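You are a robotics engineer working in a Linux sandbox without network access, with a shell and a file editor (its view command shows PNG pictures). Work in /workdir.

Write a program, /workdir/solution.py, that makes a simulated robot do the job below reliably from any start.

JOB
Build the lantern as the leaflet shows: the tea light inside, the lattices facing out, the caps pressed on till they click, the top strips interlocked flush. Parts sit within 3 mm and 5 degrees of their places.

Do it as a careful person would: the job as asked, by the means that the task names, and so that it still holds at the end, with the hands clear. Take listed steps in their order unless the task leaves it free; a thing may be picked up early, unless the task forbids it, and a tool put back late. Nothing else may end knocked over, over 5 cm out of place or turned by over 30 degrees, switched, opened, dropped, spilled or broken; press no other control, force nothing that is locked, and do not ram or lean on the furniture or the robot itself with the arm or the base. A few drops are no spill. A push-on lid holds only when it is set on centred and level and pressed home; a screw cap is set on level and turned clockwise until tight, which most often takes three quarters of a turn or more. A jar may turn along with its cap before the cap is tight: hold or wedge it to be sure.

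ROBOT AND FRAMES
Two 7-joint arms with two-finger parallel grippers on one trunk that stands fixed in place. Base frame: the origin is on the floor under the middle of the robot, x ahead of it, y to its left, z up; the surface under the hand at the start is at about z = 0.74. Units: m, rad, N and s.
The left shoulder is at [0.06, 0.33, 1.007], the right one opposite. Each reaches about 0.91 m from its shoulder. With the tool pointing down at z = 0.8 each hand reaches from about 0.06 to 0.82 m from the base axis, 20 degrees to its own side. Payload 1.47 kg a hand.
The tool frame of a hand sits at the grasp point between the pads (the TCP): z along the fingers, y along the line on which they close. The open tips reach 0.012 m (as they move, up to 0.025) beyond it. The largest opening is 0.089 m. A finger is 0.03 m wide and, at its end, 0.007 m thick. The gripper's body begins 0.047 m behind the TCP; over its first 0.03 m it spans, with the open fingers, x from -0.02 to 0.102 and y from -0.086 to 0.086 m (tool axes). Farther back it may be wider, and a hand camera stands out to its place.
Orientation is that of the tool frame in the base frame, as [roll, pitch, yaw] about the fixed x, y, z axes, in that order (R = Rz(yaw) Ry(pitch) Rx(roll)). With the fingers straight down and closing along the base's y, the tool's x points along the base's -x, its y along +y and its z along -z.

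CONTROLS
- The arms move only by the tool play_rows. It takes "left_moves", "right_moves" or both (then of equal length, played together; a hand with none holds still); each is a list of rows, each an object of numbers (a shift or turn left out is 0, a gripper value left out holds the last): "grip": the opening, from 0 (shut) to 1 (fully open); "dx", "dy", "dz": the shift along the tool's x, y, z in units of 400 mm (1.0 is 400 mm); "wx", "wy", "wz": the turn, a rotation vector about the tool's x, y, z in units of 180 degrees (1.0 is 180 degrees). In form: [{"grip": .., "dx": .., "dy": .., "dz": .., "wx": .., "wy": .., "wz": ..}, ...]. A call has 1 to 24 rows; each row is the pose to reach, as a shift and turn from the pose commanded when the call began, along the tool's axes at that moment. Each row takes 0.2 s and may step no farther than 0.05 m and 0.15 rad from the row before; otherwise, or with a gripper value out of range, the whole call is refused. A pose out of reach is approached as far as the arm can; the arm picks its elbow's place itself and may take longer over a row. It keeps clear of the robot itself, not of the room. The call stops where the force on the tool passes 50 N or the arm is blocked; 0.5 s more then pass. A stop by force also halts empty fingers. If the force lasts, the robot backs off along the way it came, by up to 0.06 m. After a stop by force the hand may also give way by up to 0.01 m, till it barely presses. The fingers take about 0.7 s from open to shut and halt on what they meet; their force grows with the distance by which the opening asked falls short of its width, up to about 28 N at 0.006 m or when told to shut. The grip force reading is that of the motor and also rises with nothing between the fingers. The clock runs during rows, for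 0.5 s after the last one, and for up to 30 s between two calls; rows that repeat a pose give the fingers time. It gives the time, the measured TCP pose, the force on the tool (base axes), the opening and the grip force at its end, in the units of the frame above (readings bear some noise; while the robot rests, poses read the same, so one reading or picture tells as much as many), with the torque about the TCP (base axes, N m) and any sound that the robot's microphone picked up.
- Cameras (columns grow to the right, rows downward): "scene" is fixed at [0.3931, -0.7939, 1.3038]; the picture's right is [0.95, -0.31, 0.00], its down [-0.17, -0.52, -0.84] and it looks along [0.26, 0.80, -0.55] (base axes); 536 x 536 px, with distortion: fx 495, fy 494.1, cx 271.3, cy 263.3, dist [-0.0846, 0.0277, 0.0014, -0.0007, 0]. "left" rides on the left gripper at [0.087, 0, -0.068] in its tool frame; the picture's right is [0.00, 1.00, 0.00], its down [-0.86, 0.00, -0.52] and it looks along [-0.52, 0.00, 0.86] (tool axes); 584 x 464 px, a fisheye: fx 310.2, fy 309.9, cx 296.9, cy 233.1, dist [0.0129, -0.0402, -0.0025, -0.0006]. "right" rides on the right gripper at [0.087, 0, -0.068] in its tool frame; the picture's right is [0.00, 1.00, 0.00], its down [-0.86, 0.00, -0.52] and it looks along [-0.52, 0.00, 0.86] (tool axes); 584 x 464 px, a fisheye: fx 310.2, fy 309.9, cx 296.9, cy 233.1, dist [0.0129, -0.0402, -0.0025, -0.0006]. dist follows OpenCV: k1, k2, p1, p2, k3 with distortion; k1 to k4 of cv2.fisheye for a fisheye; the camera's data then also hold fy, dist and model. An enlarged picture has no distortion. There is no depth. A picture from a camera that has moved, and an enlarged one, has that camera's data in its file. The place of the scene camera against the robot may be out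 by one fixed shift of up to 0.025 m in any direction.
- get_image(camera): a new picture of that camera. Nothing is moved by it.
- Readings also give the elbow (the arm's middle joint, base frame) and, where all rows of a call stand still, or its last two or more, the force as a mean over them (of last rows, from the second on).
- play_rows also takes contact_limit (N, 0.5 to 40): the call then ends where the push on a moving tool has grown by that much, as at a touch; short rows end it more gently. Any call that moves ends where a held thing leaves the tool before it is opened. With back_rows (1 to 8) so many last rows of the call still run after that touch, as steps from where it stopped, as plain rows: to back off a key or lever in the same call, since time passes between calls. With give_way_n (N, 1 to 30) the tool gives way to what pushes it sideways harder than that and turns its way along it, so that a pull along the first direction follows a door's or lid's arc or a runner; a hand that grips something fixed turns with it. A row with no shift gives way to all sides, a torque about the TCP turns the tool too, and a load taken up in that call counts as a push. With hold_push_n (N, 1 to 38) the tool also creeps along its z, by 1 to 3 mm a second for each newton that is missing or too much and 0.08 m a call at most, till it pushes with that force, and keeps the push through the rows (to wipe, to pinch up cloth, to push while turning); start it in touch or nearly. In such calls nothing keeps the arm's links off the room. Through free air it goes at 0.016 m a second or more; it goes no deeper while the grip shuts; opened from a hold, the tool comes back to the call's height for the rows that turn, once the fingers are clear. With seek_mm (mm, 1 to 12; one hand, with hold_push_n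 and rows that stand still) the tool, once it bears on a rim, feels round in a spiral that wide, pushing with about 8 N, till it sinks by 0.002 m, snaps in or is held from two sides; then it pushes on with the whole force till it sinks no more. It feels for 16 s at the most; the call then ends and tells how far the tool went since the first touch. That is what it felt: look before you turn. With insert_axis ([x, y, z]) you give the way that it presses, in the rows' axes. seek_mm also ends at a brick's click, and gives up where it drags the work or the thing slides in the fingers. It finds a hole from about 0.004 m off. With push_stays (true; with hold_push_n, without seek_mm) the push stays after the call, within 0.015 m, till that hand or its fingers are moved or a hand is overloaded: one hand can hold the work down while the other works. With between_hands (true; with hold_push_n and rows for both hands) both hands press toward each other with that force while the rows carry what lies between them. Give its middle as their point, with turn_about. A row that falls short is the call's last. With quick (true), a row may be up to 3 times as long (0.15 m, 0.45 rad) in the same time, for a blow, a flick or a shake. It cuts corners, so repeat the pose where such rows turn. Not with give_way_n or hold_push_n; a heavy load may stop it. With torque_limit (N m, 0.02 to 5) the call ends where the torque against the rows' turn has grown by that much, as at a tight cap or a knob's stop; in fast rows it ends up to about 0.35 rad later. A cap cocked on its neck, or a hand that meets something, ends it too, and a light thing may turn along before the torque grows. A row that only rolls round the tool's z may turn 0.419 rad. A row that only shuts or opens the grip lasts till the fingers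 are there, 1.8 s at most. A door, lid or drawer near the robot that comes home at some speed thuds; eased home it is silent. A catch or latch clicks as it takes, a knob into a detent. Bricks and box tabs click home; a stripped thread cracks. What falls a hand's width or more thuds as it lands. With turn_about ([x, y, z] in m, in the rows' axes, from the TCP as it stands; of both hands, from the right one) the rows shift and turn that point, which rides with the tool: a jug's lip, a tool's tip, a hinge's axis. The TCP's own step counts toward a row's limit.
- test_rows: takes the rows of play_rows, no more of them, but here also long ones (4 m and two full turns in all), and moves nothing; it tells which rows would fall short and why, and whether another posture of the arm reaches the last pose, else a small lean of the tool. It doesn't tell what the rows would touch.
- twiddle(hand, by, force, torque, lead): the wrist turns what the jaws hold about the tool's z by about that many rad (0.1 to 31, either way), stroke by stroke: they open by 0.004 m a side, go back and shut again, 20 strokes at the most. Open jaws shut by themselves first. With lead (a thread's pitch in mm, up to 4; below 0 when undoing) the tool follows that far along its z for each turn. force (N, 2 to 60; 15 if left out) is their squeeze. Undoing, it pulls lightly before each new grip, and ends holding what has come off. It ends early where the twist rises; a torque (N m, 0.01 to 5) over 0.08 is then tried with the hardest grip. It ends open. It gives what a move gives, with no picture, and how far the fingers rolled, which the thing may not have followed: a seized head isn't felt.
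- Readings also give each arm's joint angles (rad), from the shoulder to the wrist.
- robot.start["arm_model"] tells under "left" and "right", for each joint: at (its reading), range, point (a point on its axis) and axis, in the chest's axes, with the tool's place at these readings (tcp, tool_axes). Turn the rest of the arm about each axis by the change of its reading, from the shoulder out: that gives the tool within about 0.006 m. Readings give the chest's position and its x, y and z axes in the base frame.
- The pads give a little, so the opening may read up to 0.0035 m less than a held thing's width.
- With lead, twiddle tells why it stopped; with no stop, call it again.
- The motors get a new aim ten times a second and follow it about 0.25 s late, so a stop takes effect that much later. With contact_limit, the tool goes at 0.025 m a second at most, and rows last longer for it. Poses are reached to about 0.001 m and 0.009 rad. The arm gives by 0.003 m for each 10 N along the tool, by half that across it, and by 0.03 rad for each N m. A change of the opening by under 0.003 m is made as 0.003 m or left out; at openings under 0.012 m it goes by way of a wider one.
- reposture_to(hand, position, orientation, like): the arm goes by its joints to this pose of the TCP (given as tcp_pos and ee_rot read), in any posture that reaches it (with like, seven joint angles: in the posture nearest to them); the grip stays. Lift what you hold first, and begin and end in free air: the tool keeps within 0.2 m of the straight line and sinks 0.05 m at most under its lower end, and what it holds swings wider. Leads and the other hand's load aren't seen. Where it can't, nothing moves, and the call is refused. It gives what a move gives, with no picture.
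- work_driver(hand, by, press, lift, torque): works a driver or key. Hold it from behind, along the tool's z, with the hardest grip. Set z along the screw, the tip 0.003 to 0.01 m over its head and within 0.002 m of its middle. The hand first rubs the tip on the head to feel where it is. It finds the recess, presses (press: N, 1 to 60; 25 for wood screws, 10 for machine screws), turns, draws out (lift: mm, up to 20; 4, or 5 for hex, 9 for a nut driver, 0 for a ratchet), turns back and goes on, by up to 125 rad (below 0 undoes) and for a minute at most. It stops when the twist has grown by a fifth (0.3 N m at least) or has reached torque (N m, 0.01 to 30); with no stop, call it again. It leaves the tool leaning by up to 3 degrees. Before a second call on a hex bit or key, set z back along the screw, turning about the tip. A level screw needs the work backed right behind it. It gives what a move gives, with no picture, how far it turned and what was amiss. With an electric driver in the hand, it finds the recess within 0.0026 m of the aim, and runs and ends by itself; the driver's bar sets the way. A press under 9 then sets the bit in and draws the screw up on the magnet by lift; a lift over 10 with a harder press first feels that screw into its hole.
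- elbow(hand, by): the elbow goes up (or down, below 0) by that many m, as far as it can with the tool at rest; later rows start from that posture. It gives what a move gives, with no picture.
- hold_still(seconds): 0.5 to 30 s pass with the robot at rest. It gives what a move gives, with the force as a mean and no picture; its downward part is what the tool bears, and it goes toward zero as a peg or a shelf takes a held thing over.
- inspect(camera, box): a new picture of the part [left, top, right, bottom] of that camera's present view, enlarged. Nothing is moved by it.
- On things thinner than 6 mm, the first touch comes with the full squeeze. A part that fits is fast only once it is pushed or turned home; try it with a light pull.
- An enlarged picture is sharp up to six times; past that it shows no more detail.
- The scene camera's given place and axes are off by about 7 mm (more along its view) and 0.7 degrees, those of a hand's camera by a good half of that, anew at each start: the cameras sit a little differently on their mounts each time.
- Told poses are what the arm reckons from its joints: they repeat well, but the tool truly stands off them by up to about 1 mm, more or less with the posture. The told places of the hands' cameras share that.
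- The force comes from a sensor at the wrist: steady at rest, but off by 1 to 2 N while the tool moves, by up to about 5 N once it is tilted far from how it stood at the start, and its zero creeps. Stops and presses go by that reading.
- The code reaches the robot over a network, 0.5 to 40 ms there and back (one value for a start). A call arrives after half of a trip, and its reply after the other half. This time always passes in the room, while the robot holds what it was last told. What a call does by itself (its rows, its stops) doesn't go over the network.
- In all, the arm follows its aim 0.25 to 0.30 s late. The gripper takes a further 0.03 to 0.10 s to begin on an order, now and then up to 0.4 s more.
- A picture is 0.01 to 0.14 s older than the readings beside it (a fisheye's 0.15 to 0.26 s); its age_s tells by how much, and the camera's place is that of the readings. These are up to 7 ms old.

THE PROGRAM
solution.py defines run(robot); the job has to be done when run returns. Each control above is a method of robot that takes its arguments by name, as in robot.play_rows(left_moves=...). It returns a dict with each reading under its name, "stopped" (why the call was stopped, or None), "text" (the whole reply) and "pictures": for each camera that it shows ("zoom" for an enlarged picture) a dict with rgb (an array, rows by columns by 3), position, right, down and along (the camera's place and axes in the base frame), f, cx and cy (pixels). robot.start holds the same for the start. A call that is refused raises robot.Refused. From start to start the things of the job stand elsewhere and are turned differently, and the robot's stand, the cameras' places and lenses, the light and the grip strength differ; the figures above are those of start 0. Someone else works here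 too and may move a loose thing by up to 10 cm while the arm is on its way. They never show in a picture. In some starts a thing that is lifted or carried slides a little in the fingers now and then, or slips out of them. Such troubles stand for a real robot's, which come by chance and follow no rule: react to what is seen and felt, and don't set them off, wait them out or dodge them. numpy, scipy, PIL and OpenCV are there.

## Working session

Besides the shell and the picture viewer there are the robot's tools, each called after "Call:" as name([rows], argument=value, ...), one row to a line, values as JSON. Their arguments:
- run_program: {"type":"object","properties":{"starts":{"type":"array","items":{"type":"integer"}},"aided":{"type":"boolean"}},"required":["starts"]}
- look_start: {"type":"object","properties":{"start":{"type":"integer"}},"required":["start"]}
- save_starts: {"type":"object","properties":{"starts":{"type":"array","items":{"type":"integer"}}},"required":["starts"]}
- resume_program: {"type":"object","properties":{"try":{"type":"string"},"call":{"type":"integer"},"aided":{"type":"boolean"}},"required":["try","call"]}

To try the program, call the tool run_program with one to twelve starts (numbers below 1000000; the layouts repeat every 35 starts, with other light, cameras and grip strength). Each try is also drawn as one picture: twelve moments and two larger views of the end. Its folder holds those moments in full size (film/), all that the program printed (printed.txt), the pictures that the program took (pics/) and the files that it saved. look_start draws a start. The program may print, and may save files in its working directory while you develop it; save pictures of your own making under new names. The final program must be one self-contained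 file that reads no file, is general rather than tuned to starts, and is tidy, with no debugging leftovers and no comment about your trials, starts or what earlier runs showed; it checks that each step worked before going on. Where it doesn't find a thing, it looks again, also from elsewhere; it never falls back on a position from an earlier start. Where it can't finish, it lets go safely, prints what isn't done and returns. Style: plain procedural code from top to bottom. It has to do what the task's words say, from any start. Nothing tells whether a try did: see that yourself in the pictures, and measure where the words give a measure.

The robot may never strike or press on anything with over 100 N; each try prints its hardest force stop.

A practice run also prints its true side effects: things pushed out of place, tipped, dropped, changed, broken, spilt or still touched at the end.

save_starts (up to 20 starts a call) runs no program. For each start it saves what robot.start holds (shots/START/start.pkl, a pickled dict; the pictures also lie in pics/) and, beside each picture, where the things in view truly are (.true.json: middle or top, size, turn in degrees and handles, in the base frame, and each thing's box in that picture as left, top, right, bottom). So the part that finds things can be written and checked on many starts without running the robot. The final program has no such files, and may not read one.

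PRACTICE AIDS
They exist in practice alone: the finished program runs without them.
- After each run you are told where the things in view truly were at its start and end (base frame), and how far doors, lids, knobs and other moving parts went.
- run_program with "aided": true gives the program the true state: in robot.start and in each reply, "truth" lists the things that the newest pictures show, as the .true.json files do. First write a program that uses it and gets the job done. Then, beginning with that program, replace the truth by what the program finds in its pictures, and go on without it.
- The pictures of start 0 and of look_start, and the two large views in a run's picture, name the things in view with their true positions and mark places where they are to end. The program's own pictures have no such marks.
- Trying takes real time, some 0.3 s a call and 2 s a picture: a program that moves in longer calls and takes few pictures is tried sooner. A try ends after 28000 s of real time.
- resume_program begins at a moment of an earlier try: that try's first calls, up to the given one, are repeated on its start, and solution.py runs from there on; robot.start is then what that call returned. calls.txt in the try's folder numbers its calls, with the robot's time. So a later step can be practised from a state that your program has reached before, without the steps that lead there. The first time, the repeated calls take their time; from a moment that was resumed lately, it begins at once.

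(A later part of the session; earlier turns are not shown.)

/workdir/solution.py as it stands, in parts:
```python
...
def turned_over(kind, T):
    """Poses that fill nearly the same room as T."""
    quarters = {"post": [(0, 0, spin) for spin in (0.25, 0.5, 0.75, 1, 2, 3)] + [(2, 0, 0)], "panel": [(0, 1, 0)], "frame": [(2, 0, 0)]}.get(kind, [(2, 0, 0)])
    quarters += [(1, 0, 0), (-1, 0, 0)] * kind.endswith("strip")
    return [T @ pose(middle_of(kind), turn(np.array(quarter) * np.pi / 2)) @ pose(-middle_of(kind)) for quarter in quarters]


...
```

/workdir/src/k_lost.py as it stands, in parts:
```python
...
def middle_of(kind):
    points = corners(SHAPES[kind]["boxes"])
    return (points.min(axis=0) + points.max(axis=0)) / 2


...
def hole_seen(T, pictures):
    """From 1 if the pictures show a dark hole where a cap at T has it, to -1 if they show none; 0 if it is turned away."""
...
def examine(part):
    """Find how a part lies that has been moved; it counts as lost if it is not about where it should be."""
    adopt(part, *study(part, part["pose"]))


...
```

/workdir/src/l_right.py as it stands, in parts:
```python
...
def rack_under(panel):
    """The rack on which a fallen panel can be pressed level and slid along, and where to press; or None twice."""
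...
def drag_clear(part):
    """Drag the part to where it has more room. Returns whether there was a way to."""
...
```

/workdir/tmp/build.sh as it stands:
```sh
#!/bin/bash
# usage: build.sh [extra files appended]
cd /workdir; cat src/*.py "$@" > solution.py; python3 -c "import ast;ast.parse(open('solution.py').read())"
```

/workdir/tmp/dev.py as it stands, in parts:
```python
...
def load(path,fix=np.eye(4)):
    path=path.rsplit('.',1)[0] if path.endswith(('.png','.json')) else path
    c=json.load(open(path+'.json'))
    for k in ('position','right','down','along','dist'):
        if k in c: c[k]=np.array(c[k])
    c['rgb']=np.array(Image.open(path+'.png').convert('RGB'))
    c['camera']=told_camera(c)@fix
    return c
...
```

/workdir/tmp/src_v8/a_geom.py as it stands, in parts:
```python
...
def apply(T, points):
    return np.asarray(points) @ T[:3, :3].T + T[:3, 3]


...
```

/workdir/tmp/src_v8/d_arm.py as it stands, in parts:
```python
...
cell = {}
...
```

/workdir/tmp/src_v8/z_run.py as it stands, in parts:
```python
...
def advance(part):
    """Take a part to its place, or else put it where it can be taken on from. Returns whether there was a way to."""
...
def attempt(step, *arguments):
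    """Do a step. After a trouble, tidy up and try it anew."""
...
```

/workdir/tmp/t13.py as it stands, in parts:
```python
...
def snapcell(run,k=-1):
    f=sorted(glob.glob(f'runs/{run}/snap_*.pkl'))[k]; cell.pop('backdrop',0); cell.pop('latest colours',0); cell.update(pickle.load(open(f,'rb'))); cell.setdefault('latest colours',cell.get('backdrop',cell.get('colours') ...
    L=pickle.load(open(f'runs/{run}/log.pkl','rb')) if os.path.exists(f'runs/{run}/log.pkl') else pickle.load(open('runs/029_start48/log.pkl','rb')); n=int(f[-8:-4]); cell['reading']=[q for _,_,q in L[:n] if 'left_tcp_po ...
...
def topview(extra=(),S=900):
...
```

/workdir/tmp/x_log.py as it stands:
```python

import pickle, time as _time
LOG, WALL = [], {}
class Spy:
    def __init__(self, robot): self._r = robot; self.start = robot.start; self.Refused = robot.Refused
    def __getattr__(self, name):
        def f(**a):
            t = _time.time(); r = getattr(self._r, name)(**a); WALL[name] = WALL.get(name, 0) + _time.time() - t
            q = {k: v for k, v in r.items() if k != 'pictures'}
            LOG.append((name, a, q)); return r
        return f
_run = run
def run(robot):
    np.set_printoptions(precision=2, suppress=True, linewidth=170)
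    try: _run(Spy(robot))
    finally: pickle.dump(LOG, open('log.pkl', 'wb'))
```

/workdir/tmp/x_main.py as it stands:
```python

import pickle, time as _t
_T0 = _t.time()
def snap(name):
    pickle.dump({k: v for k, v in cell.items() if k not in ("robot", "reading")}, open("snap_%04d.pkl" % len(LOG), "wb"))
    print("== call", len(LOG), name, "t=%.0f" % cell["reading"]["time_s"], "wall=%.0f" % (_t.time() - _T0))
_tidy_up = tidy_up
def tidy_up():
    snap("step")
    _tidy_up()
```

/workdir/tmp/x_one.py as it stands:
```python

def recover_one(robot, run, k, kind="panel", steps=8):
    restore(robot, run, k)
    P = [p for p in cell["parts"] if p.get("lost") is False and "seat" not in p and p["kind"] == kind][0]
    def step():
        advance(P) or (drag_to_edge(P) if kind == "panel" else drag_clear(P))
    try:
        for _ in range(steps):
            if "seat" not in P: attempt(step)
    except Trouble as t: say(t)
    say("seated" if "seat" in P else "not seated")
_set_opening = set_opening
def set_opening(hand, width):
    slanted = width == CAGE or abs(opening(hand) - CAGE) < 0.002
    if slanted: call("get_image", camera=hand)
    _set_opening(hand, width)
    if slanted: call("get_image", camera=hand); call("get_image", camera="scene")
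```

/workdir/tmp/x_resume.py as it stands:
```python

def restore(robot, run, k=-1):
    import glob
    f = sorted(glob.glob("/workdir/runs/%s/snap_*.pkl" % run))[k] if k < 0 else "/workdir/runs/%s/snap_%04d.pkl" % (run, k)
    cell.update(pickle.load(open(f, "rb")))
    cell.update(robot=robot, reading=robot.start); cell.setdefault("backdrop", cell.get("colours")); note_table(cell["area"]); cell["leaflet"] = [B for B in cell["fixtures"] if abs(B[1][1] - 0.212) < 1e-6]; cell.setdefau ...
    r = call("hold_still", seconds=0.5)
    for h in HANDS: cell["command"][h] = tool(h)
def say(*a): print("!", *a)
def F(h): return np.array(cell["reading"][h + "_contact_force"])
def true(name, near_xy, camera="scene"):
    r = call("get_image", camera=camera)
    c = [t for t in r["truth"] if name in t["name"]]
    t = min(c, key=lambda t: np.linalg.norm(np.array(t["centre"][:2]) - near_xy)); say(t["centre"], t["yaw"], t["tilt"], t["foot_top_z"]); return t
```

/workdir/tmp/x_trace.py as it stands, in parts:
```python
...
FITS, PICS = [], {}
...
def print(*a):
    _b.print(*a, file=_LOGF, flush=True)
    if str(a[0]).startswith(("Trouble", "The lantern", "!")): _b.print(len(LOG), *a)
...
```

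```bash
cd /workdir && cat tmp/dev.py && bash tmp/build.sh tmp/x_main.py tmp/x_trace.py tmp/x_log.py && cat > tmp/t52.py <<'EOF'
exec(open('tmp/t13.py').read())
import glob
for run in sorted(glob.glob('runs/03[0-7]_*')):
    f=run+'/fits.pkl'
    if not os.path.exists(f): continue
    try: FITS,PICS=pickle.load(open(f,'rb'))
    except Exception as e: continue
    rows=[q for q in FITS if q['kind']=='cap' and q['pivot'] is None]
    if not rows: continue
    groups=[]
    for q in rows:
        if groups and np.allclose(groups[-1][0]['T'],q['T']): groups[-1].append(q)
        else: groups.append([q])
    for g in groups:
        if len(g)<2: continue
        pics=[]
        for q in g:
            p=dict(PICS[q['n']]); p['rgb']=cv2.imdecode(np.frombuffer(p['png'],np.uint8),1)[...,::-1].copy(); pics.append(p)
        T=g[0]['T']; F=turned_over('cap',T)[0]
        print(run[5:],[q['n'] for q in g],'up %.2f'%T[2,2],'match %.2f'%g[0]['match'],'hole %.2f flipped %.2f'%(hole_seen(T,pics),hole_seen(F,pics)))
EOF
python tmp/t52.py 2>&1 | tail -40; cp tmp/final_036.py solution.py
```

```text
import sys, json, glob, os, time, pickle
sys.path.insert(0,'/workdir/tmp')
from mont import mont
from PIL import Image
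for _f in sorted(glob.glob('/workdir/src/*.py')): exec(compile(open(_f).read(),_f,'exec'))
np.set_printoptions(precision=2,suppress=True,linewidth=170)
def load(path,fix=np.eye(4)):
    path=path.rsplit('.',1)[0] if path.endswith(('.png','.json')) else path
    c=json.load(open(path+'.json'))
    for k in ('position','right','down','along','dist'):
        if k in c: c[k]=np.array(c[k])
    c['rgb']=np.array(Image.open(path+'.png').convert('RGB'))
    c['camera']=told_camera(c)@fix
    return c
def overlay(pic,items,scale=1,gain=1.4,crop=None):
    im=cv2.resize(np.clip(pic['rgb']*gain,0,255).astype(np.uint8),None,fx=scale,fy=scale,interpolation=cv2.INTER_CUBIC)
    cols=[(255,0,0),(0,255,255),(255,255,0),(255,0,255),(0,255,0),(80,80,255)]
    allp=[]
    for k,it in enumerate(items):
        form,T=it[:2]; scr=it[2] if len(it)>2 else ()
        p,n,w=visible_edges(pic,SHAPES[form] if isinstance(form,str) else form,T,scr)
        if not len(p): continue
        uv=(project(pic,apply(T,p))+0.5)*scale-0.5; allp.append(uv)
        for u in uv: cv2.circle(im,(int(u[0]*16),int(u[1]*16)),14,cols[k%6],-1,cv2.LINE_AA,4)
    if crop and allp:
        a=np.concatenate(allp); lo=np.maximum(a.min(0)-crop,0).astype(int); hi=(a.max(0)+crop).astype(int); im=im[lo[1]:hi[1],lo[0]:hi[0]]
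    return np.ascontiguousarray(im)
037_start291 [85, 86, 87, 88] up 0.91 match 0.12 hole 0.00 flipped -0.94
037_start291 [89, 90, 91, 92] up 1.00 match 0.05 hole 0.00 flipped -1.00
037_start291 [93, 94, 95, 96] up -0.53 match 0.35 hole 0.00 flipped 0.00
037_start291 [97, 98, 99, 100] up 0.04 match 0.28 hole 0.00 flipped 0.00
037_start291 [101, 102, 103, 104] up -1.00 match 0.27 hole -0.41 flipped 0.00
037_start291 [105, 106, 107, 108] up 1.00 match 0.05 hole 0.00 flipped -0.78
037_start291 [109, 110, 111, 112] up 1.00 match 0.05 hole 0.00 flipped -0.69
037_start291 [113, 114, 115, 116] up 0.08 match 0.39 hole 0.00 flipped -1.00
037_start291 [117, 118, 119, 120] up 1.00 match 0.05 hole 0.00 flipped -1.00
037_start291 [121, 122, 123, 124] up 1.00 match 0.05 hole 0.00 flipped -1.00
037_start293 [11, 12, 13, 14] up 1.00 match 0.79 hole 0.00 flipped -0.96
037_start293 [15, 16, 17, 18] up 1.00 match 0.05 hole 0.00 flipped -0.99
037_start293 [19, 20, 21, 22] up 1.00 match 0.05 hole 0.00 flipped -0.83
037_start293 [23, 24, 25, 26] up 1.00 match 0.05 hole 0.00 flipped -0.66
037_start293 [104, 105, 106, 107] up -1.00 match 0.99 hole 1.00 flipped 0.00
037_start293 [109, 110, 111, 112] up -0.55 match 0.88 hole 0.45 flipped 0.00
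037_start293 [124, 125, 126, 127] up -0.57 match 0.95 hole 0.88 flipped 0.00
037_start293 [129, 130, 131, 132] up 0.03 match 1.01 hole 1.00 flipped -0.73
037_start293 [134, 135, 136, 137] up -0.00 match 1.03 hole 0.00 flipped -0.93
037_start293 [139, 140, 141, 142] up 1.00 match 1.05 hole 0.00 flipped -0.91
037_start294 [64, 65, 66, 67] up 1.00 match 0.05 hole 0.00 flipped -0.99
037_start294 [68, 69, 70, 71] up 1.00 match 0.05 hole 0.00 flipped -0.86
037_start294 [72, 73, 74, 75] up 0.70 match 0.20 hole 0.00 flipped -0.44
037_start294 [76, 77, 78, 79] up 1.00 match 0.05 hole 0.00 flipped -0.94
037_start294 [80, 81, 82, 83] up 1.00 match 0.05 hole 0.00 flipped -0.75
037_start294 [84, 85, 86, 87] up 1.00 match 0.05 hole 0.00 flipped -0.97
037_start294 [88, 89, 90, 91] up -0.93 match 0.14 hole -0.82 flipped 0.00
037_start294 [92, 93, 94, 95] up 1.00 match 0.05 hole 0.00 flipped -0.94
037_start294 [96, 97, 98, 99] up 1.00 match 0.05 hole 0.00 flipped -1.00
037_start294 [100, 101, 102, 103] up 1.00 match 0.05 hole 0.00 flipped -1.00
037_start294 [104, 105, 106, 107] up 1.00 match 0.10 hole 0.00 flipped -0.41
037_start294 [108, 109, 110, 111] up 1.00 match 0.05 hole 0.00 flipped -0.95
037_start294 [112, 113, 114, 115] up 1.00 match 0.05 hole 0.00 flipped -0.81
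037_start294 [116, 117, 118, 119] up 1.00 match 0.05 hole 0.00 flipped -0.88
037_start294 [120, 121, 122, 123] up -0.83 match 0.15 hole -0.57 flipped 0.00
037_start294 [124, 125, 126, 127] up 1.00 match 0.05 hole 0.00 flipped -0.87
037_start297 [54, 55, 56, 57] up -0.53 match 0.98 hole 1.00 flipped 0.00
037_start297 [68, 69, 70, 71] up 1.00 match 0.87 hole 0.00 flipped 0.52
037_start297 [92, 93, 94, 95] up 1.00 match 1.00 hole 0.00 flipped 1.00
037_start300 [57, 58, 59, 60] up 1.00 match 1.05 hole 0.00 flipped -1.00
```

```bash
cd /workdir && ls runs/037_start297/snap_* | tr '\n' ' ' | sed 's#runs/037_start297/##g'; echo; grep -n "" runs/037_start297/printed.txt | tail -32 | cut -c1-170; ls runs/037_start287/snap_* | tr '\n' ' ' | sed 's#runs/037_start287/##g'; ls tmp/*.py | tr '\n' ' '; cat tmp/build.sh
```

```text
snap_0004.pkl snap_0037.pkl snap_0072.pkl snap_0087.pkl snap_0103.pkl snap_0119.pkl snap_0136.pkl snap_0152.pkl snap_0172.pkl snap_0193.pkl snap_0212.pkl snap_0232.pkl snap_0241.pkl snap_0301.pkl snap_0311.pkl snap_0370.pkl snap_0387.pkl snap_0405.pkl snap_0422.pkl snap_0487.pkl snap_0604.pkl snap_0681.pkl snap_0752.pkl 
1:241 ! dropped frame 6 22 [0.57 0.44 0.96]
2:241 Trouble: the frame is not in the fingers
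3:311 ! dropped cap 4 17 [0.63 0.11 0.96]
4:311 Trouble: the cap is not in the fingers
5:487 Trouble: the cap does not go into its place
6:604 Trouble: the cap does not go into its place
7:681 Trouble: the cap does not go into its place
8:752 Trouble: the cap does not go into its place
9:826 Trouble: the cap does not go into its place
10:826 The lantern is not finished: gave up on fit next
snap_0004.pkl snap_0038.pkl snap_0087.pkl snap_0103.pkl snap_0125.pkl snap_0156.pkl snap_0174.pkl snap_0190.pkl snap_0214.pkl snap_0234.pkl snap_0257.pkl snap_0264.pkl snap_0320.pkl snap_0334.pkl snap_0356.pkl snap_0417.pkl snap_0435.pkl snap_0451.pkl snap_0466.pkl snap_0486.pkl snap_0501.pkl snap_0516.pkl snap_0532.pkl snap_0549.pkl snap_0562.pkl snap_0575.pkl snap_0588.pkl snap_0601.pkl snap_0615.pkl snap_0628.pkl snap_0641.pkl snap_0654.pkl snap_0667.pkl tmp/base.py tmp/calls.py tmp/dev.py tmp/drops.py tmp/e.py tmp/e1.py tmp/e2.py tmp/ed.py tmp/final.py tmp/final_036.py tmp/metro.py tmp/mont.py tmp/p.py tmp/p1.py tmp/p2.py tmp/p3.py tmp/p4.py tmp/stats.py tmp/t1.py tmp/t10.py tmp/t11.py tmp/t12.py tmp/t13.py tmp/t14.py tmp/t15.py tmp/t16.py tmp/t2.py tmp/t20.py tmp/t21.py tmp/t22.py tmp/t23.py tmp/t24.py tmp/t25.py tmp/t26.py tmp/t3.py tmp/t30.py tmp/t31.py tmp/t32.py tmp/t33.py tmp/t34.py tmp/t35.py tmp/t36.py tmp/t37.py tmp/t38.py tmp/t39.py tmp/t4.py tmp/t40.py tmp/t41.py tmp/t42.py tmp/t43.py tmp/t43b.py tmp/t44.py tmp/t45.py tmp/t46.py tmp/t47.py tmp/t48.py tmp/t5.py tmp/t50.py tmp/t51.py tmp/t52.py tmp/t6.py tmp/t7.py tmp/t8.py tmp/t9.py tmp/tools.py tmp/x_drop.py tmp/x_log.py tmp/x_main.py tmp/x_one.py tmp/x_resume.py tmp/x_small.py tmp/x_survey.py tmp/x_trace.py #!/bin/bash
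# usage: build.sh [extra files appended]
cd /workdir; cat src/*.py "$@" > solution.py; python3 -c "import ast;ast.parse(open('solution.py').read())"
```

```bash
cd /workdir && cat src/z_run.py; cat src/g_move.py
```

```text
# ---------------------------------------------------------------- the job

def advance(part):
    """Take a part to its place, or else put it where it can be taken on from. Returns whether there was a way to."""
    ways = [(plan_fit, fit_part), (plan_righting, set_aside)]
    if part["kind"] == "panel":
        ways.insert(1, (plan_regrip, fit_by_regrip))
    for make_plan, carry_out in ways:
        chosen = make_plan(part)
        if chosen:
            carry_out(part, chosen)
            return True
    return False


def fit_next(kind):
    """Do one move towards putting a part of this kind into a free place. Fallen ones come first, as they may be in the way,
    then the farthest. One that the fingers can't take is dragged: at once if it is by the lantern, or else last."""
    loose = [part for part in of_kind(kind) if "seat" not in part]
    if not loose:
        loose = [min((part for part in of_kind(OTHER_STRIP[kind]) if "seat" not in part), key=lambda part: part["pose"][0, 3])]
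        loose[0].update(kind=kind, pose=loose[0]["pose"] @ STRIP_OVER, notches=0)
    loose.sort(key=lambda part: (upright(part), -part["pose"][0, 3]))
    for part, (name, seat) in itertools.product(loose, free_places(kind)):
        if sits(kind, part["pose"], the_base()["pose"] @ seat):
            part.update(place=name, seat=seat, pose=the_base()["pose"] @ seat, clicked=False)
            return
    shove = drag_to_edge if kind == "panel" else drag_clear
    for part in loose:
        by_lantern = gaps([np.eye(4)], solid(part), lantern_room(the_base()["pose"]))[0] < 0.025
        if advance(part) or by_lantern and not upright(part) and shove(part):
            return
    if not any(shove(part) for part in loose):
        raise Trouble("the fingers get no hold of the %s" % kind)


def empty_hand(hand):
    """Put the held part back; where there is no way there, lower it onto whatever is below."""
    part = cell["held"][hand]
    try:
        put_back(hand)
    except Trouble:
        if hand in cell["held"]:
            feel(hand, -UP * (tool(hand)[2, 3] - cell["table"]), 4)
            let_go(hand)
        part["lost"] = True


def tidy_up():
    """Empty the hands, and find the parts that have gone astray."""
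    for hand in list(cell["held"]):
        empty_hand(hand)
    if any(part.get("lost") for part in cell["parts"]):
        find_again()


def attempt(step, *arguments):
    """Do a step. After a trouble, tidy up and try it anew."""
    for _ in range(5):
        try:
            tidy_up()
            return step(*arguments)
        except Trouble as trouble:
            print("Trouble:", trouble)
    raise Trouble("gave up on %s" % step.__name__.replace("_", " "))


def build():
    attempt(take_stock)
    attempt(set_base)
    for kind in SINK:
        for _ in range(25):
            if free_places(kind):
                attempt(fit_next, kind)
        if free_places(kind):
            raise Trouble("not every %s got to its place" % kind)
        if kind == "cap":
            for cap in of_kind("cap"):
                attempt(press_cap, cap)


def withdraw(hand):
    """Leave the hand empty and well clear of the table."""
    try:
        if hand in cell["held"]:
            empty_hand(hand)
        park(hand)
    except Trouble as trouble:
        print("Trouble:", trouble)
        nudge(hand, pose(UP * max(0.0, 1.05 - tool(hand)[2, 3])))


def run(robot):
    begin(robot)
    try:
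        build()
        print("The lantern is built.")
    except Exception as trouble:
        print("The lantern is not finished:", trouble)
        print("Not fitted:", ", ".join(kind for kind in SINK if free_places(kind)) or "nothing")
        print("Caps not pressed home:", 4 - sum(cap.get("clicked", False) for cap in of_kind("cap")))
    for hand in HANDS:
        withdraw(hand)


# ---------------------------------------------------------------- moving without touching

def tip_reach(width):
    """How far the finger tips stand beyond the TCP at this opening."""
    return 0.0253 - 0.055 + np.sqrt(0.055 ** 2 - (width / 2 - 0.0095) ** 2)


def gripper_boxes(width):
    w, tip = width / 2 / MM, tip_reach(width) / MM
    boxes = [box(-22, 22, -52, 52, -80, -47), box(-38, 38, -52, 52, -150, -80), box(-58, -35, -20, 20, -120, -80),
             box(76, 106, -16, 16, -95, -58), box(35, 100, -15, 15, -125, -80), box(-50, 50, -50, 50, -300, -150)]
    for s in (1, -1):
        boxes += [box(-15, 15, s * w, s * (w + 7), tip - 38, tip), box(-11, 11, s * w, s * (w + 15), tip - 50, tip - 8),
                  box(-11, 11, s * w, s * (w + 30), tip - 60, tip - 33), box(-11, 11, s * w, s * (w + 48), -85, tip - 48)]
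    return boxes


def solid(part):
    return placed(part["pose"], SHAPES[part["kind"]]["boxes"])


def obstacles(*spared):
    """The boxes of all that stands on the table, and of the table itself."""
    boxes = [cell["top"]] + cell["fixtures"]
    for part in cell["parts"]:
        if not part.get("lost") and not any(part is other for other in spared):
            boxes += solid(part)
    return boxes


def gaps(poses, boxes, others):
    """For each pose, how far the boxes that ride with it stay from the other boxes (0.03 m at most)."""
    if len(poses) > 400:
        return np.concatenate([gaps(poses[k:k + 400], boxes, others) for k in range(0, len(poses), 400)])
    A, a = np.asarray(poses)[:, None] @ np.array([T for T, _ in boxes]), np.array([half for _, half in boxes])
    B, b = np.array([T for T, _ in others]), np.array([half for _, half in others])
    middles = np.einsum("mji,nkmj->nkmi", B[:, :3, :3], A[:, :, None, :3, 3] - B[:, :3, 3])
    rough = np.linalg.norm(np.maximum(abs(middles) - b, 0), axis=-1) - np.linalg.norm(a, axis=1)[:, None]
    n, k, m = np.nonzero(rough < 0.03)
    own = A[n, k, :3, :3].transpose(0, 2, 1) @ B[m, :3, :3]
    crossed = unit(np.cross(np.eye(3)[:, None], own[:, None])).reshape(-1, 9, 3)
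    axes = np.concatenate([np.broadcast_to(np.eye(3), own.shape), own, crossed], axis=1)
    apart = abs(dot(axes, middles[n, k, m, None])) - dot(abs(axes), b[m, None]) - dot(abs(axes @ own.transpose(0, 2, 1)), a[k, None])
    result = np.full(len(A), 0.03)
    np.minimum.at(result, n, np.where(dot(axes, axes) > 0.5, apart, -1).max(axis=1, initial=-1))
    return result


def room(hand, poses, width, others, load=()):
    """The clearance at each pose of the hand, its load, the wrist and the forearm, which bows out to the arm's own side."""
    poses, forearms = np.array(poses), np.array(poses)
    wrist, across, slope = arm_posture(hand, poses)
    along = np.cos(slope)[:, None] * poses[:, :3, 2] + np.sin(slope)[:, None] * across
    hinge = np.cross(across, poses[:, :3, 2])
    forearms[:, :3] = np.stack([along, hinge, np.cross(along, hinge), wrist], axis=-1)
    arm = [box(*[-50, 50] * 3), box(-200, 40, 0, 95 if hand == "left" else -95, -40, 40)]
    return np.minimum(gaps(poses, gripper_boxes(width) + list(load), others), gaps(forearms, arm, others))


def find_way(hand, start, goal, width, others, load):
    """Poses to pass on the way to the goal (the last of them), or None."""
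    ends = np.array([start, goal])
    end_room, end_ease = room(hand, ends, width, others, load), ease(hand, ends)

    def free(stops, slack):
        poses = np.array([T for a, b in zip([start] + stops, stops) for T in between(hand, a, b, 0.012, 0.07)])
        if ease(hand, poses).min() < min(0.05, end_ease.min() - 0.02):
            return False
        from_ends = np.linalg.norm((poses[:, None] - ends) * (0.07, 0.07, 0.07, 1), axis=(-2, -1))
        least = np.maximum(end_room - slack, np.minimum(end_room - 0.001, 0.0015))
        needed = np.minimum(0.018, (least + 0.2 * np.maximum(from_ends - 0.03 - 5 * slack, 0)).min(axis=1))
        return all((room(hand, poses[k::4], width, others, load) > needed[k::4]).all() for k in range(min(4, len(poses))))

    def raised(T, height, spread):
        yaw, lean = yaw_and_lean(hand, T)
        inward = unit((cell["shoulder"][hand] - T[:3, 3]) * (1, 1, 0))
        place = np.r_[T[:2, 3], max(height, T[2, 3])] + spread * (0.1 * random.random() * inward + random.normal(0, 0.03, 3))
        return aim(place, yaw, lean * (1 - spread * random.random()) - spread * 0.4 * random.random() * inward[:2])

    random = np.random.default_rng(0)
    lowest = min(start[2, 3], goal[2, 3])
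    ways = [[goal]]
    if hand in cell["held"] and start[2, 3] < cell["table"] + 0.1 < goal[2, 3]:  # A part is carried no higher than it has to be.
        for share, rise in itertools.product((0.75, 0.6, 0.45, 0.3), (0.01, 0.04)):
            over = between(hand, raised(start, goal[2, 3] + rise, 0), raised(goal, goal[2, 3] + rise, 0), 0.01)
            ways.append([shifted(start, UP * (0.01 + rise)), over[int(share * len(over))], over[-1], goal])
    ways += [[raised(start, z, 0), raised(goal, z, 0), goal] for z in np.arange(lowest + 0.03, 1.15, 0.03)]
    ways += [[raised(start, z, spread), raised(goal, z, spread), goal]
             for spread in np.linspace(0.1, 1.5, 150) for z in [random.uniform(lowest, 1.17)]]
    return next((stops for slack in (0.001, 0.004, 0.012) for stops in ways if free(stops, slack)), None)


def load_of(hand):
    held = cell["held"].get(hand)
    return placed(held["grip"], SHAPES[held["kind"]]["boxes"]) if held else []


def go(hand, goal, width=None):
    """Take the hand to the goal through free air. Returns whether it got there."""
    start, held = cell["command"][hand], cell["held"].get(hand)
    closing = [] if width is None or width > opening(hand) else gripper_boxes(width)[6:]
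    stops = find_way(hand, start, goal, max(opening(hand), width or 0), obstacles(held), load_of(hand) + closing)
    if stops is None:
        raise Trouble("no free way for the %s hand" % hand)
    stopped = play(hand, [T for a, b in zip([start] + stops, stops) for T in between(hand, a, b) + [b]], width)
    miss = to_vector(inverse(cell["command"][hand]) @ tool(hand))
    astray = np.linalg.norm(miss[:3]) > 0.008 or np.linalg.norm(miss[3:]) > 0.04
    cell["command"][hand] = cell["command"][hand] @ from_vector(miss * (1 if astray else 0.4))
    check_hold(hand)
    return not stopped and not astray


def winding(hand):
    """How far the shoulder's first joint is turned from the middle of its range."""
    return abs(cell["reading"][hand + "_joint angles"][0])


def park(hand):
    """Take the hand out to the side, and unwind its shoulder there if need be: at once, or else bit by bit."""
    T, side = PARKED[hand], 1 if hand == "left" else -1
    if np.linalg.norm(tool(hand) - T) > 0.1:
        go(hand, T)
    relaxed, share = np.array([0, -0.4, 0.65 * side, 1.9, 0.25 * side, 1.55, 0]), 1.0
    for _ in range(6):
        if winding(hand) < 1.0 and np.linalg.norm(tool(hand) - T) < 0.1:
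            break
        angles = np.array(cell["reading"][hand + "_joint angles"])
        print("  unwind", hand, angles, share)
        try:
            call("reposture_to", hand=hand, position=T[:3, 3].tolist(), orientation=Rotation.from_matrix(T[:3, :3]).as_euler("xyz").tolist(),
                 like=(angles + share * (relaxed - angles)).tolist())
            cell["command"][hand], share = tool(hand), 1.0
        except Trouble:
            share /= 2
        check_hold(hand)


def travel(hand, goal, width=None):
    """Take the hand to the goal, with the other one out of the way. A goal that it misses is shunned from then on."""
    park(other_hand(hand))
    for again in (False, True):
        if again or winding(hand) > 1.6:
            park(hand)
        if go(hand, goal, width):
            return
    cell["missed"][hand].append(goal)
    raise Trouble("the %s hand does not get there" % hand)


def nudge(hand, change):
    """Move the hand a little, by a shift and turn in the base frame."""
    goal = change @ cell["command"][hand]
    play(hand, between(hand, cell["command"][hand], goal, 0.012, 0.05) + [goal])
    check_hold(hand)


def feel(hand, shift, force, step=0.005):
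    """Go straight on by the shift, in steps that long, and stop at a touch of that force. Returns whether there was one."""
    count = int(np.linalg.norm(shift) / step) + 1
    stopped = play(hand, [shifted(cell["command"][hand], shift * (k + 1) / count) for k in range(count)], contact_limit=force)
    check_hold(hand)
    return bool(stopped)


def set_opening(hand, width):
    play(hand, [cell["command"][hand]], width)


def check_hold(hand):
    """Keep track of the held part, and notice if it has left the fingers."""
    part = cell["held"].get(hand)
    if part:
        part["pose"] = tool(hand) @ part["grip"]
        if opening(hand) < part["thickness"] - 4 * MM or "held thing" in (cell["reading"]["stopped"] or ""):
            del cell["held"][hand]
            part["lost"] = True
            raise Trouble("the %s is not in the fingers" % part["kind"])


PARKED = {"left": aim((0.33, 0.6, 1.12), np.pi + 0.7), "right": aim((0.33, -0.6, 1.12), np.pi - 0.7)}
```

```bash
cd /workdir && sed -n 1,200p runs/037_start297/trace.txt | awk '$1>=365 && $1<=430' | cut -c1-180 | head -30; cat > tmp/r1.py <<'EOF'
def run(robot):
    restore(robot, "037_start297", 405)
    say([(p["kind"], p.get("lost"), p["pose"][:3, 3].round(3).tolist(), p["pose"][2, 2].round(2)) for p in cell["parts"] if "seat" not in p])
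    P = [p for p in cell["parts"] if p.get("lost") is False and "seat" not in p and p["kind"] == "cap"][0]
    examine(P)
    say(P["pose"][2, 2])
    def step():
        advance(P) or drag_clear(P)
    try:
        for _ in range(8):
            if "seat" not in P: attempt(step)
    except Trouble as t: say(t)
    say("seated" if "seat" in P else "not seated")
EOF
bash tmp/build.sh tmp/x_main.py tmp/x_trace.py tmp/x_log.py tmp/x_resume.py tmp/r1.py; cat tmp/x_main.py tmp/x_log.py | head -70
```

```text
import pickle, time as _t
_T0 = _t.time()
def snap(name):
    pickle.dump({k: v for k, v in cell.items() if k not in ("robot", "reading")}, open("snap_%04d.pkl" % len(LOG), "wb"))
    print("== call", len(LOG), name, "t=%.0f" % cell["reading"]["time_s"], "wall=%.0f" % (_t.time() - _T0))
_tidy_up = tidy_up
def tidy_up():
    snap("step")
    _tidy_up()

import pickle, time as _time
LOG, WALL = [], {}
class Spy:
    def __init__(self, robot): self._r = robot; self.start = robot.start; self.Refused = robot.Refused
    def __getattr__(self, name):
        def f(**a):
            t = _time.time(); r = getattr(self._r, name)(**a); WALL[name] = WALL.get(name, 0) + _time.time() - t
            q = {k: v for k, v in r.items() if k != 'pictures'}
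            LOG.append((name, a, q)); return r
        return f
_run = run
def run(robot):
    np.set_printoptions(precision=2, suppress=True, linewidth=170)
    try: _run(Spy(robot))
    finally: pickle.dump(LOG, open('log.pkl', 'wb'))
```

Call:
resume_program(try="037_start297", call=405)

```text
start 297: the program ran to its end; ended at 1245 s after 119 calls; force stops 0; side effects: none; picture: runs/041_start297/film.png
truly, at the start (base frame, m): 
truly, at the end (base frame, m): 
0 ! [('base', None, [0.459, 0.185, 0.741], np.float64(1.0)), ('lower strip', None, [0.38, -0.03, 0.741], np.float64(1.0)), ('upper strip', None, [0.686, -0.066, 0.741], np.float64(1.0)), ('upper strip', None, [0.508, -0.084, 0.741], np.float64(1.0)), ('lower strip', None, [0.586, -0.312, 0.741], np.float64(1.0)), ('cap', False, [0.758, 0.222, 0.756], np.float64(-0.53))]
0 ! -0.540958703806654
0 ! seated
```

View /workdir/runs/041_start297/film.png

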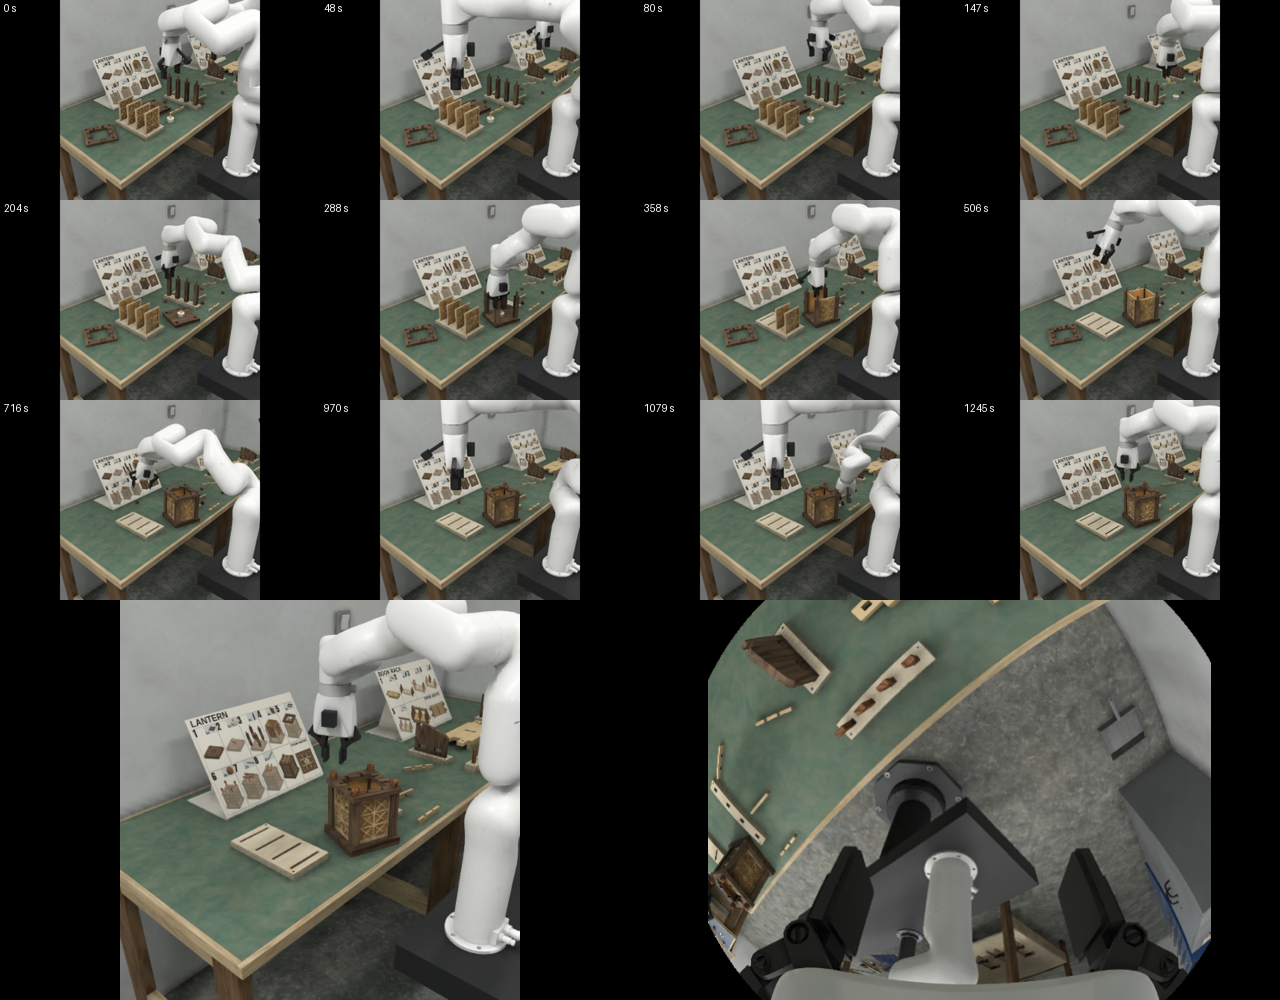

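```bash
cd /workdir && cut -c1-200 runs/041_start297/trace.txt | head -60; cat tmp/x_trace.py
```

```text
! [('base', None, [0.459, 0.185, 0.741], np.float64(1.0)), ('lower strip', None, [0.38, -0.03, 0.741], np.float64(1.0)), ('upper strip', None, [0.686, -0.066, 0.741], np.float64(1.0)), ('upper strip',
  filling 0.82 32
  fits [1.14375337 1.13690929 1.13309596 1.09346011 1.0934253  1.09258883
 1.0924922  1.06887084] 1.14
    #1 cap m=1.14 [-2.77555756e-14 -1.11022302e-13  0.00000000e+00 -1.77308559e-15
 -1.17850009e-15 -3.88696879e-16]
    #2 cap m=1.14 [-2.77555756e-14 -1.11022302e-13  0.00000000e+00 -1.77308559e-15
 -1.17850009e-15 -3.88696879e-16]
    #3 cap m=1.14 [-2.77555756e-14 -1.11022302e-13  0.00000000e+00 -1.77308559e-15
 -1.17850009e-15 -3.88696879e-16]
    #4 cap m=1.14 [-2.77555756e-14 -1.11022302e-13  0.00000000e+00 -1.77308559e-15
 -1.17850009e-15 -3.88696879e-16]
found cap 1.14 [0.7582, 0.2135, 0.7514] [ 0.72622514 -0.42421778 -0.5409587 ] True
! -0.540958703806654
== call 0 step t=923 wall=647
drag cap left 5 [0.758, 0.214] [-0.018, 0.036, 0.0] -1.0
  unwind left [-1.007 -0.314  0.171  1.923  0.059  1.532 -0.141] 1.0
  filling 0.04 31
  fits [1.14881017 1.14321176 1.14320293 0.97646749 0.97625843 0.94780069
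 0.93547369 0.93458955] 1.15
    #5 cap m=1.15 [ 0.00000000e+00  0.00000000e+00  0.00000000e+00 -8.41839997e-19
 -3.11010445e-17  6.00966835e-16]
    #6 cap m=1.15 [ 0.00000000e+00  0.00000000e+00  0.00000000e+00 -8.41839997e-19
 -3.11010445e-17  6.00966835e-16]
    #7 cap m=1.15 [ 0.00000000e+00  0.00000000e+00  0.00000000e+00 -8.41839997e-19
 -3.11010445e-17  6.00966835e-16]
    #8 cap m=1.15 [ 0.00000000e+00  0.00000000e+00  0.00000000e+00 -8.41839997e-19
 -3.11010445e-17  6.00966835e-16]
found cap 1.15 [0.7495, 0.2079, 0.7503] [ 0.01416211 -0.00397221 -0.99989182] True
== call 0 step t=990 wall=746
aside cap left 0.48 [0.74951313 0.20801786] [ 0.46636396 -0.03636396] [-7.07106781e-01  7.07106781e-01  2.22044605e-16]
    #9 cap m=0.97 [-2.21079876e+00  1.47626180e+00  2.65217636e+00 -1.13950792e+00
 -1.13678523e+00 -2.17181331e-03]
  width 0.02 [-0.4, -0.1, 0.4] 28.1
  unwind left [-2.662  0.613  2.267  1.89  -0.456  1.663  0.361] 1.0
  filling 0.77 35
  fits [0.99769406 0.9637362  0.95970942 0.95705041 0.87631829 0.85125202
 0.81934546 0.80544554] 1.0
    #10 cap m=1.00 [-5.55111512e-14  0.00000000e+00  0.00000000e+00  1.76457885e-15
  2.17000075e-15 -6.30774484e-16]
    #11 cap m=1.00 [-5.55111512e-14  0.00000000e+00  0.00000000e+00  1.76457885e-15
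  2.17000075e-15 -6.30774484e-16]
    #12 cap m=1.00 [-5.55111512e-14  0.00000000e+00  0.00000000e+00  1.76457885e-15
  2.17000075e-15 -6.30774484e-16]
    #13 cap m=1.00 [-5.55111512e-14  0.00000000e+00  0.00000000e+00  1.76457885e-15
  2.17000075e-15 -6.30774484e-16]
found cap 1.0 [0.4545, -0.0268, 0.7513] [ 0.05889841  0.88465628 -0.46250864] True
== call 0 step t=1058 wall=816
aside cap right 0.28 [ 0.46026876 -0.03232456] [ 0.46636396 -0.03636396] [0.00000000e+00 1.00000000e+00 2.22044605e-16]
    #14 cap m=0.91 [ 0.9070505   1.38718103  1.25428409  4.33030845 -2.9107481   0.01766901]
  width 0.02 [-0.4, -0.9, -1.1] 27.6
  unwind left [-2.471  0.752  2.224  1.869 -0.586  1.756  0.485] 1.0
  filling 0.78 31
  fits [1.04917393 1.04576857 1.04330922 1.04327318 1.04320634 1.04253217
 1.04248049 1.02658988] 1.05
    #15 cap m=1.05 [ 0.00000000e+00  0.00000000e+00  0.00000000e+00 -6.83363040e-16
  1.54392997e-16 -5.56954273e-16]
    #16 cap m=1.05 [ 0.00000000e+00  0.00000000e+00  0.00000000e+00 -6.83363040e-16
  1.54392997e-16 -5.56954273e-16]
    #17 cap m=1.05 [ 0.00000000e+00  0.00000000e+00  0.00000000e+00 -6.83363040e-16

from PIL import Image as _Image
_N = [0]
def trace(picture, form, screens, guess, T, match, pivot):
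    kind = next((k for k, v in SHAPES.items() if v is form), "lantern")
    pv = guess if pivot is None else pivot
    d = to_vector(inverse(pv) @ T @ inverse(guess) @ pv) / ([MM] * 3 + [DEG] * 3)
    if "n" not in picture:
        _N[0] += 1; picture["n"] = _N[0]; picture["k"] = 0
        picture["im"] = np.clip(picture["rgb"] * 1.3, 0, 255).astype(np.uint8)
    print("    #%d %s m=%.2f" % (picture["n"], kind.replace(" ", "_"), match), d)
    p, n, w = visible_edges(picture, form, T, screens)
    col = [(255, 0, 0), (0, 255, 255), (255, 255, 0), (255, 0, 255), (0, 255, 0)][picture["k"] % 5]; picture["k"] += 1
    for u in (project(picture, apply(T, p)) if len(p) else []):
        cv2.circle(picture["im"], (int(u[0] * 16), int(u[1] * 16)), 12, col, -1, cv2.LINE_AA, 4)
    _Image.fromarray(picture["im"]).save("ov_%03d.jpg" % picture["n"], quality=88)
    FITS.append(dict(n=picture["n"], kind=kind, guess=guess, T=T, match=match, pivot=pivot, screens=screens))
    if picture["n"] not in PICS:
        PICS[picture["n"]] = {k: v for k, v in picture.items() if k not in ("im", "edge_maps", "tints", "rgb", "roughness")}
        PICS[picture["n"]]["png"] = cv2.imencode(".jpg", picture["rgb"], [cv2.IMWRITE_JPEG_QUALITY, 96])[1]
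FITS, PICS = [], {}
import builtins as _b
_LOGF = open("trace.txt", "w")
def print(*a):
    _b.print(*a, file=_LOGF, flush=True)
    if str(a[0]).startswith(("Trouble", "The lantern", "!")): _b.print(len(LOG), *a)
_run0 = run
def run(robot):
    import pickle
    try: _run0(robot)
    finally:
        pickle.dump((FITS, PICS), open("fits.pkl", "wb"))
        import resource; print("RSS", resource.getrusage(0).ru_maxrss // 1024)
        print("WALL", {k: round(v) for k, v in WALL.items()})
```

```bash
cd /workdir && cat > tmp/t53.py <<'EOF'
exec(open('tmp/t13.py').read())
fs=sorted(glob.glob('runs/037_start287/snap_*.pkl'))
ims=[]
for k,f in enumerate(fs):
    n=int(f[-8:-4])
    if n not in (320,334,356,417,435,451): continue
    snapcell('037_start287',k)
    for p in cell['parts']:
        if p['kind']=='panel' and 'seat' not in p and p.get('lost') is False:
            r=rack_under(p)
            print(n, apply(p['pose'],middle_of('panel')).round(3), p['pose'][2,:3], None if r[0] is None else r[1].round(3))
    ims.append(topview(S=500))
cv2.imwrite('tmp/o.png',np.vstack([np.hstack(ims[:2]),np.hstack(ims[2:4]),np.hstack(ims[4:6])]))
EOF
python tmp/t53.py; cut -c1-150 runs/037_start287/printed.txt | head; grep -E "^(==|drag|found|aside|regrip|Trouble)" runs/037_start287/trace.txt | cut -c1-150 | sed -n 10,50p
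```

```text
320 [0.57 0.25 0.76] [-0.03 -0.97  0.23] [0.57 0.28 0.76]
334 [0.58 0.25 0.76] [-0.03 -0.98  0.22] [0.57 0.28 0.76]
417 [0.73 0.21 0.74] [ 0. -1.  0.] None
435 [0.73 0.21 0.74] [ 0. -1.  0.] None
451 [0.73 0.21 0.74] [ 0. -1.  0.] None
264 Trouble: the panel is not in the fingers
680 The lantern is not finished: not every panel got to its place
== call 174 step t=341 wall=465
== call 190 step t=363 wall=494
== call 214 step t=400 wall=556
== call 234 step t=434 wall=607
== call 257 step t=473 wall=667
Trouble: the panel is not in the fingers
== call 264 step t=484 wall=678
found panel 0.92 [0.5733, 0.2518, 0.757] [-0.03 -0.97  0.23] False
aside frame left 0.35 [0.69 0.5 ] [ 0.5  -0.33] [0. 0. 1.]
== call 320 step t=629 wall=881
drag panel left 24 [0.573, 0.252] [0.184, -0.055, 0.0] -0.8253356149096782
found panel 0.9 [0.5756, 0.2496, 0.7571] [-0.03 -0.98  0.22] True
== call 334 step t=664 wall=942
drag panel left 60 [0.576, 0.25] [0.18, 0.216, 0.0] -0.9553364891256059
== call 356 step t=732 wall=1049
found panel 1.05 [0.7334, 0.2074, 0.7437] [ 0. -1.  0.] False
aside lower strip right 1.01 [ 0.78 -0.16] [0.44 0.33] [0. 0. 1.]
== call 417 step t=897 wall=1283
aside upper strip left 0.0 [ 0.56 -0.17] [0.52 0.43] [0. 0. 1.]
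== call 435 step t=941 wall=1334
aside lower strip left 0.0 [ 0.52 -0.13] [0.54 0.47] [0. 0. 1.]
== call 451 step t=975 wall=1386
aside upper strip right 0.0 [ 0.63 -0.18] [ 0.68 -0.37] [0. 0. 1.]
== call 466 step t=1004 wall=1425
drag panel left 24 [0.733, 0.207] [0.032, -0.184, 0.0] -0.9553364891256059
found panel 1.05 [0.7715, 0.0524, 0.7437] [-0. -1.  0.] False
== call 486 step t=1060 wall=1508
aside lower strip left 0.0 [0.44 0.33] [ 0.5  -0.09] [0. 0. 1.]
== call 501 step t=1100 wall=1548
aside upper strip left 0.0 [0.52 0.43] [ 0.5  -0.13] [0. 0. 1.]
== call 516 step t=1130 wall=1586
aside lower strip left 0.0 [0.54 0.47] [ 0.5  -0.17] [0. 0. 1.]
== call 532 step t=1162 wall=1624
drag panel left 60 [0.771, 0.052] [-0.06, 0.4, 0.0] -0.9553364891256059
found panel 1.04 [0.7545, 0.068, 0.7437] [-0. -1.  0.] False
== call 549 step t=1203 wall=1680
drag panel left 60 [0.754, 0.068] [-0.056, 0.39, 0.0] -0.9553364891256059
found panel 1.05 [0.7533, 0.0954, 0.7437] [-0. -1.  0.] False
== call 562 step t=1238 wall=1733
drag panel left 60 [0.753, 0.095] [-0.084, 0.356, 0.0] -0.9553364891256059
found panel 1.05 [0.7497, 0.1253, 0.7437] [ 0. -1.  0.] False
```

View /workdir/tmp/o.png

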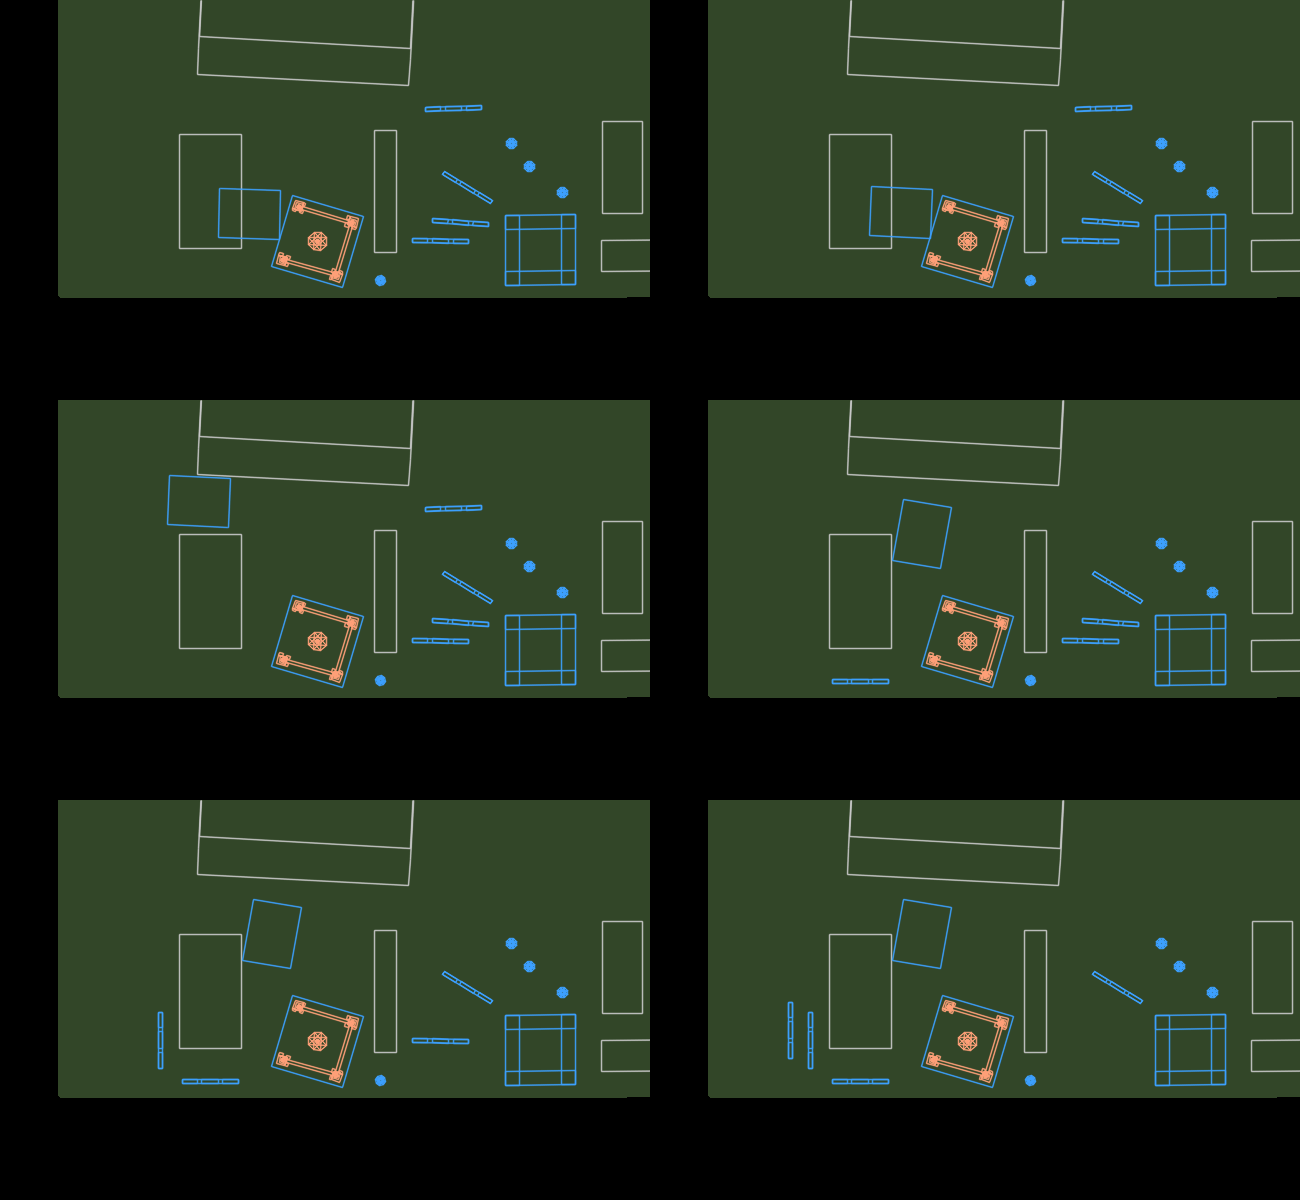

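```bash
cd /workdir && cat > tmp/r1.py <<'EOF'
def run(robot):
    recover_one(robot, "037_start287", 320, "panel", 8)
EOF
bash tmp/build.sh tmp/x_main.py tmp/x_trace.py tmp/x_log.py tmp/x_resume.py tmp/x_one.py tmp/r1.py
```

```text
(no output)
```

Call:
resume_program(try="037_start287", call=320)

```text
start 287: the program ran to its end; ended at 928 s after 100 calls; force stops 0; side effects: none; picture: runs/042_start287/film.png
truly, at the start (base frame, m): 
truly, at the end (base frame, m): 
0 ! seated
```

```bash
cd /workdir && grep -E "^(==|drag|found|aside|regrip|Trouble|!)" runs/042_start287/trace.txt | cut -c1-150; md5sum solution.py
```

```text
== call 0 step t=630 wall=475
drag panel left 14 [0.573, 0.252] [-0.1, 0.052, 0.0] -1.0
found panel 0.97 [0.4742, 0.3052, 0.7533] [-0.20489962 -0.978774    0.0041959 ] True
== call 0 step t=691 wall=534
drag panel left 9 [0.474, 0.305] [-0.066, -0.003, 0.0] -0.9999999999999998
found panel 1.05 [0.4397, 0.3029, 0.7437] [ 9.19438484e-13 -1.00000000e+00  9.26235451e-14] False
== call 0 step t=764 wall=597
drag panel left 5 [0.44, 0.303] [-0.032, -0.001, 0.0] -0.9999999999999998
found panel 1.05 [0.4099, 0.2997, 0.7437] [-8.08590624e-13 -1.00000000e+00  6.03151002e-13] False
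== call 0 step t=849 wall=700
regrip left 1.2 [0.40065301 0.23841216] [0.66 0.09] [-1.2246468e-16  0.0000000e+00 -1.0000000e+00]
! seated
7682b9fccb495cf612681a82d0a33142  solution.py
```

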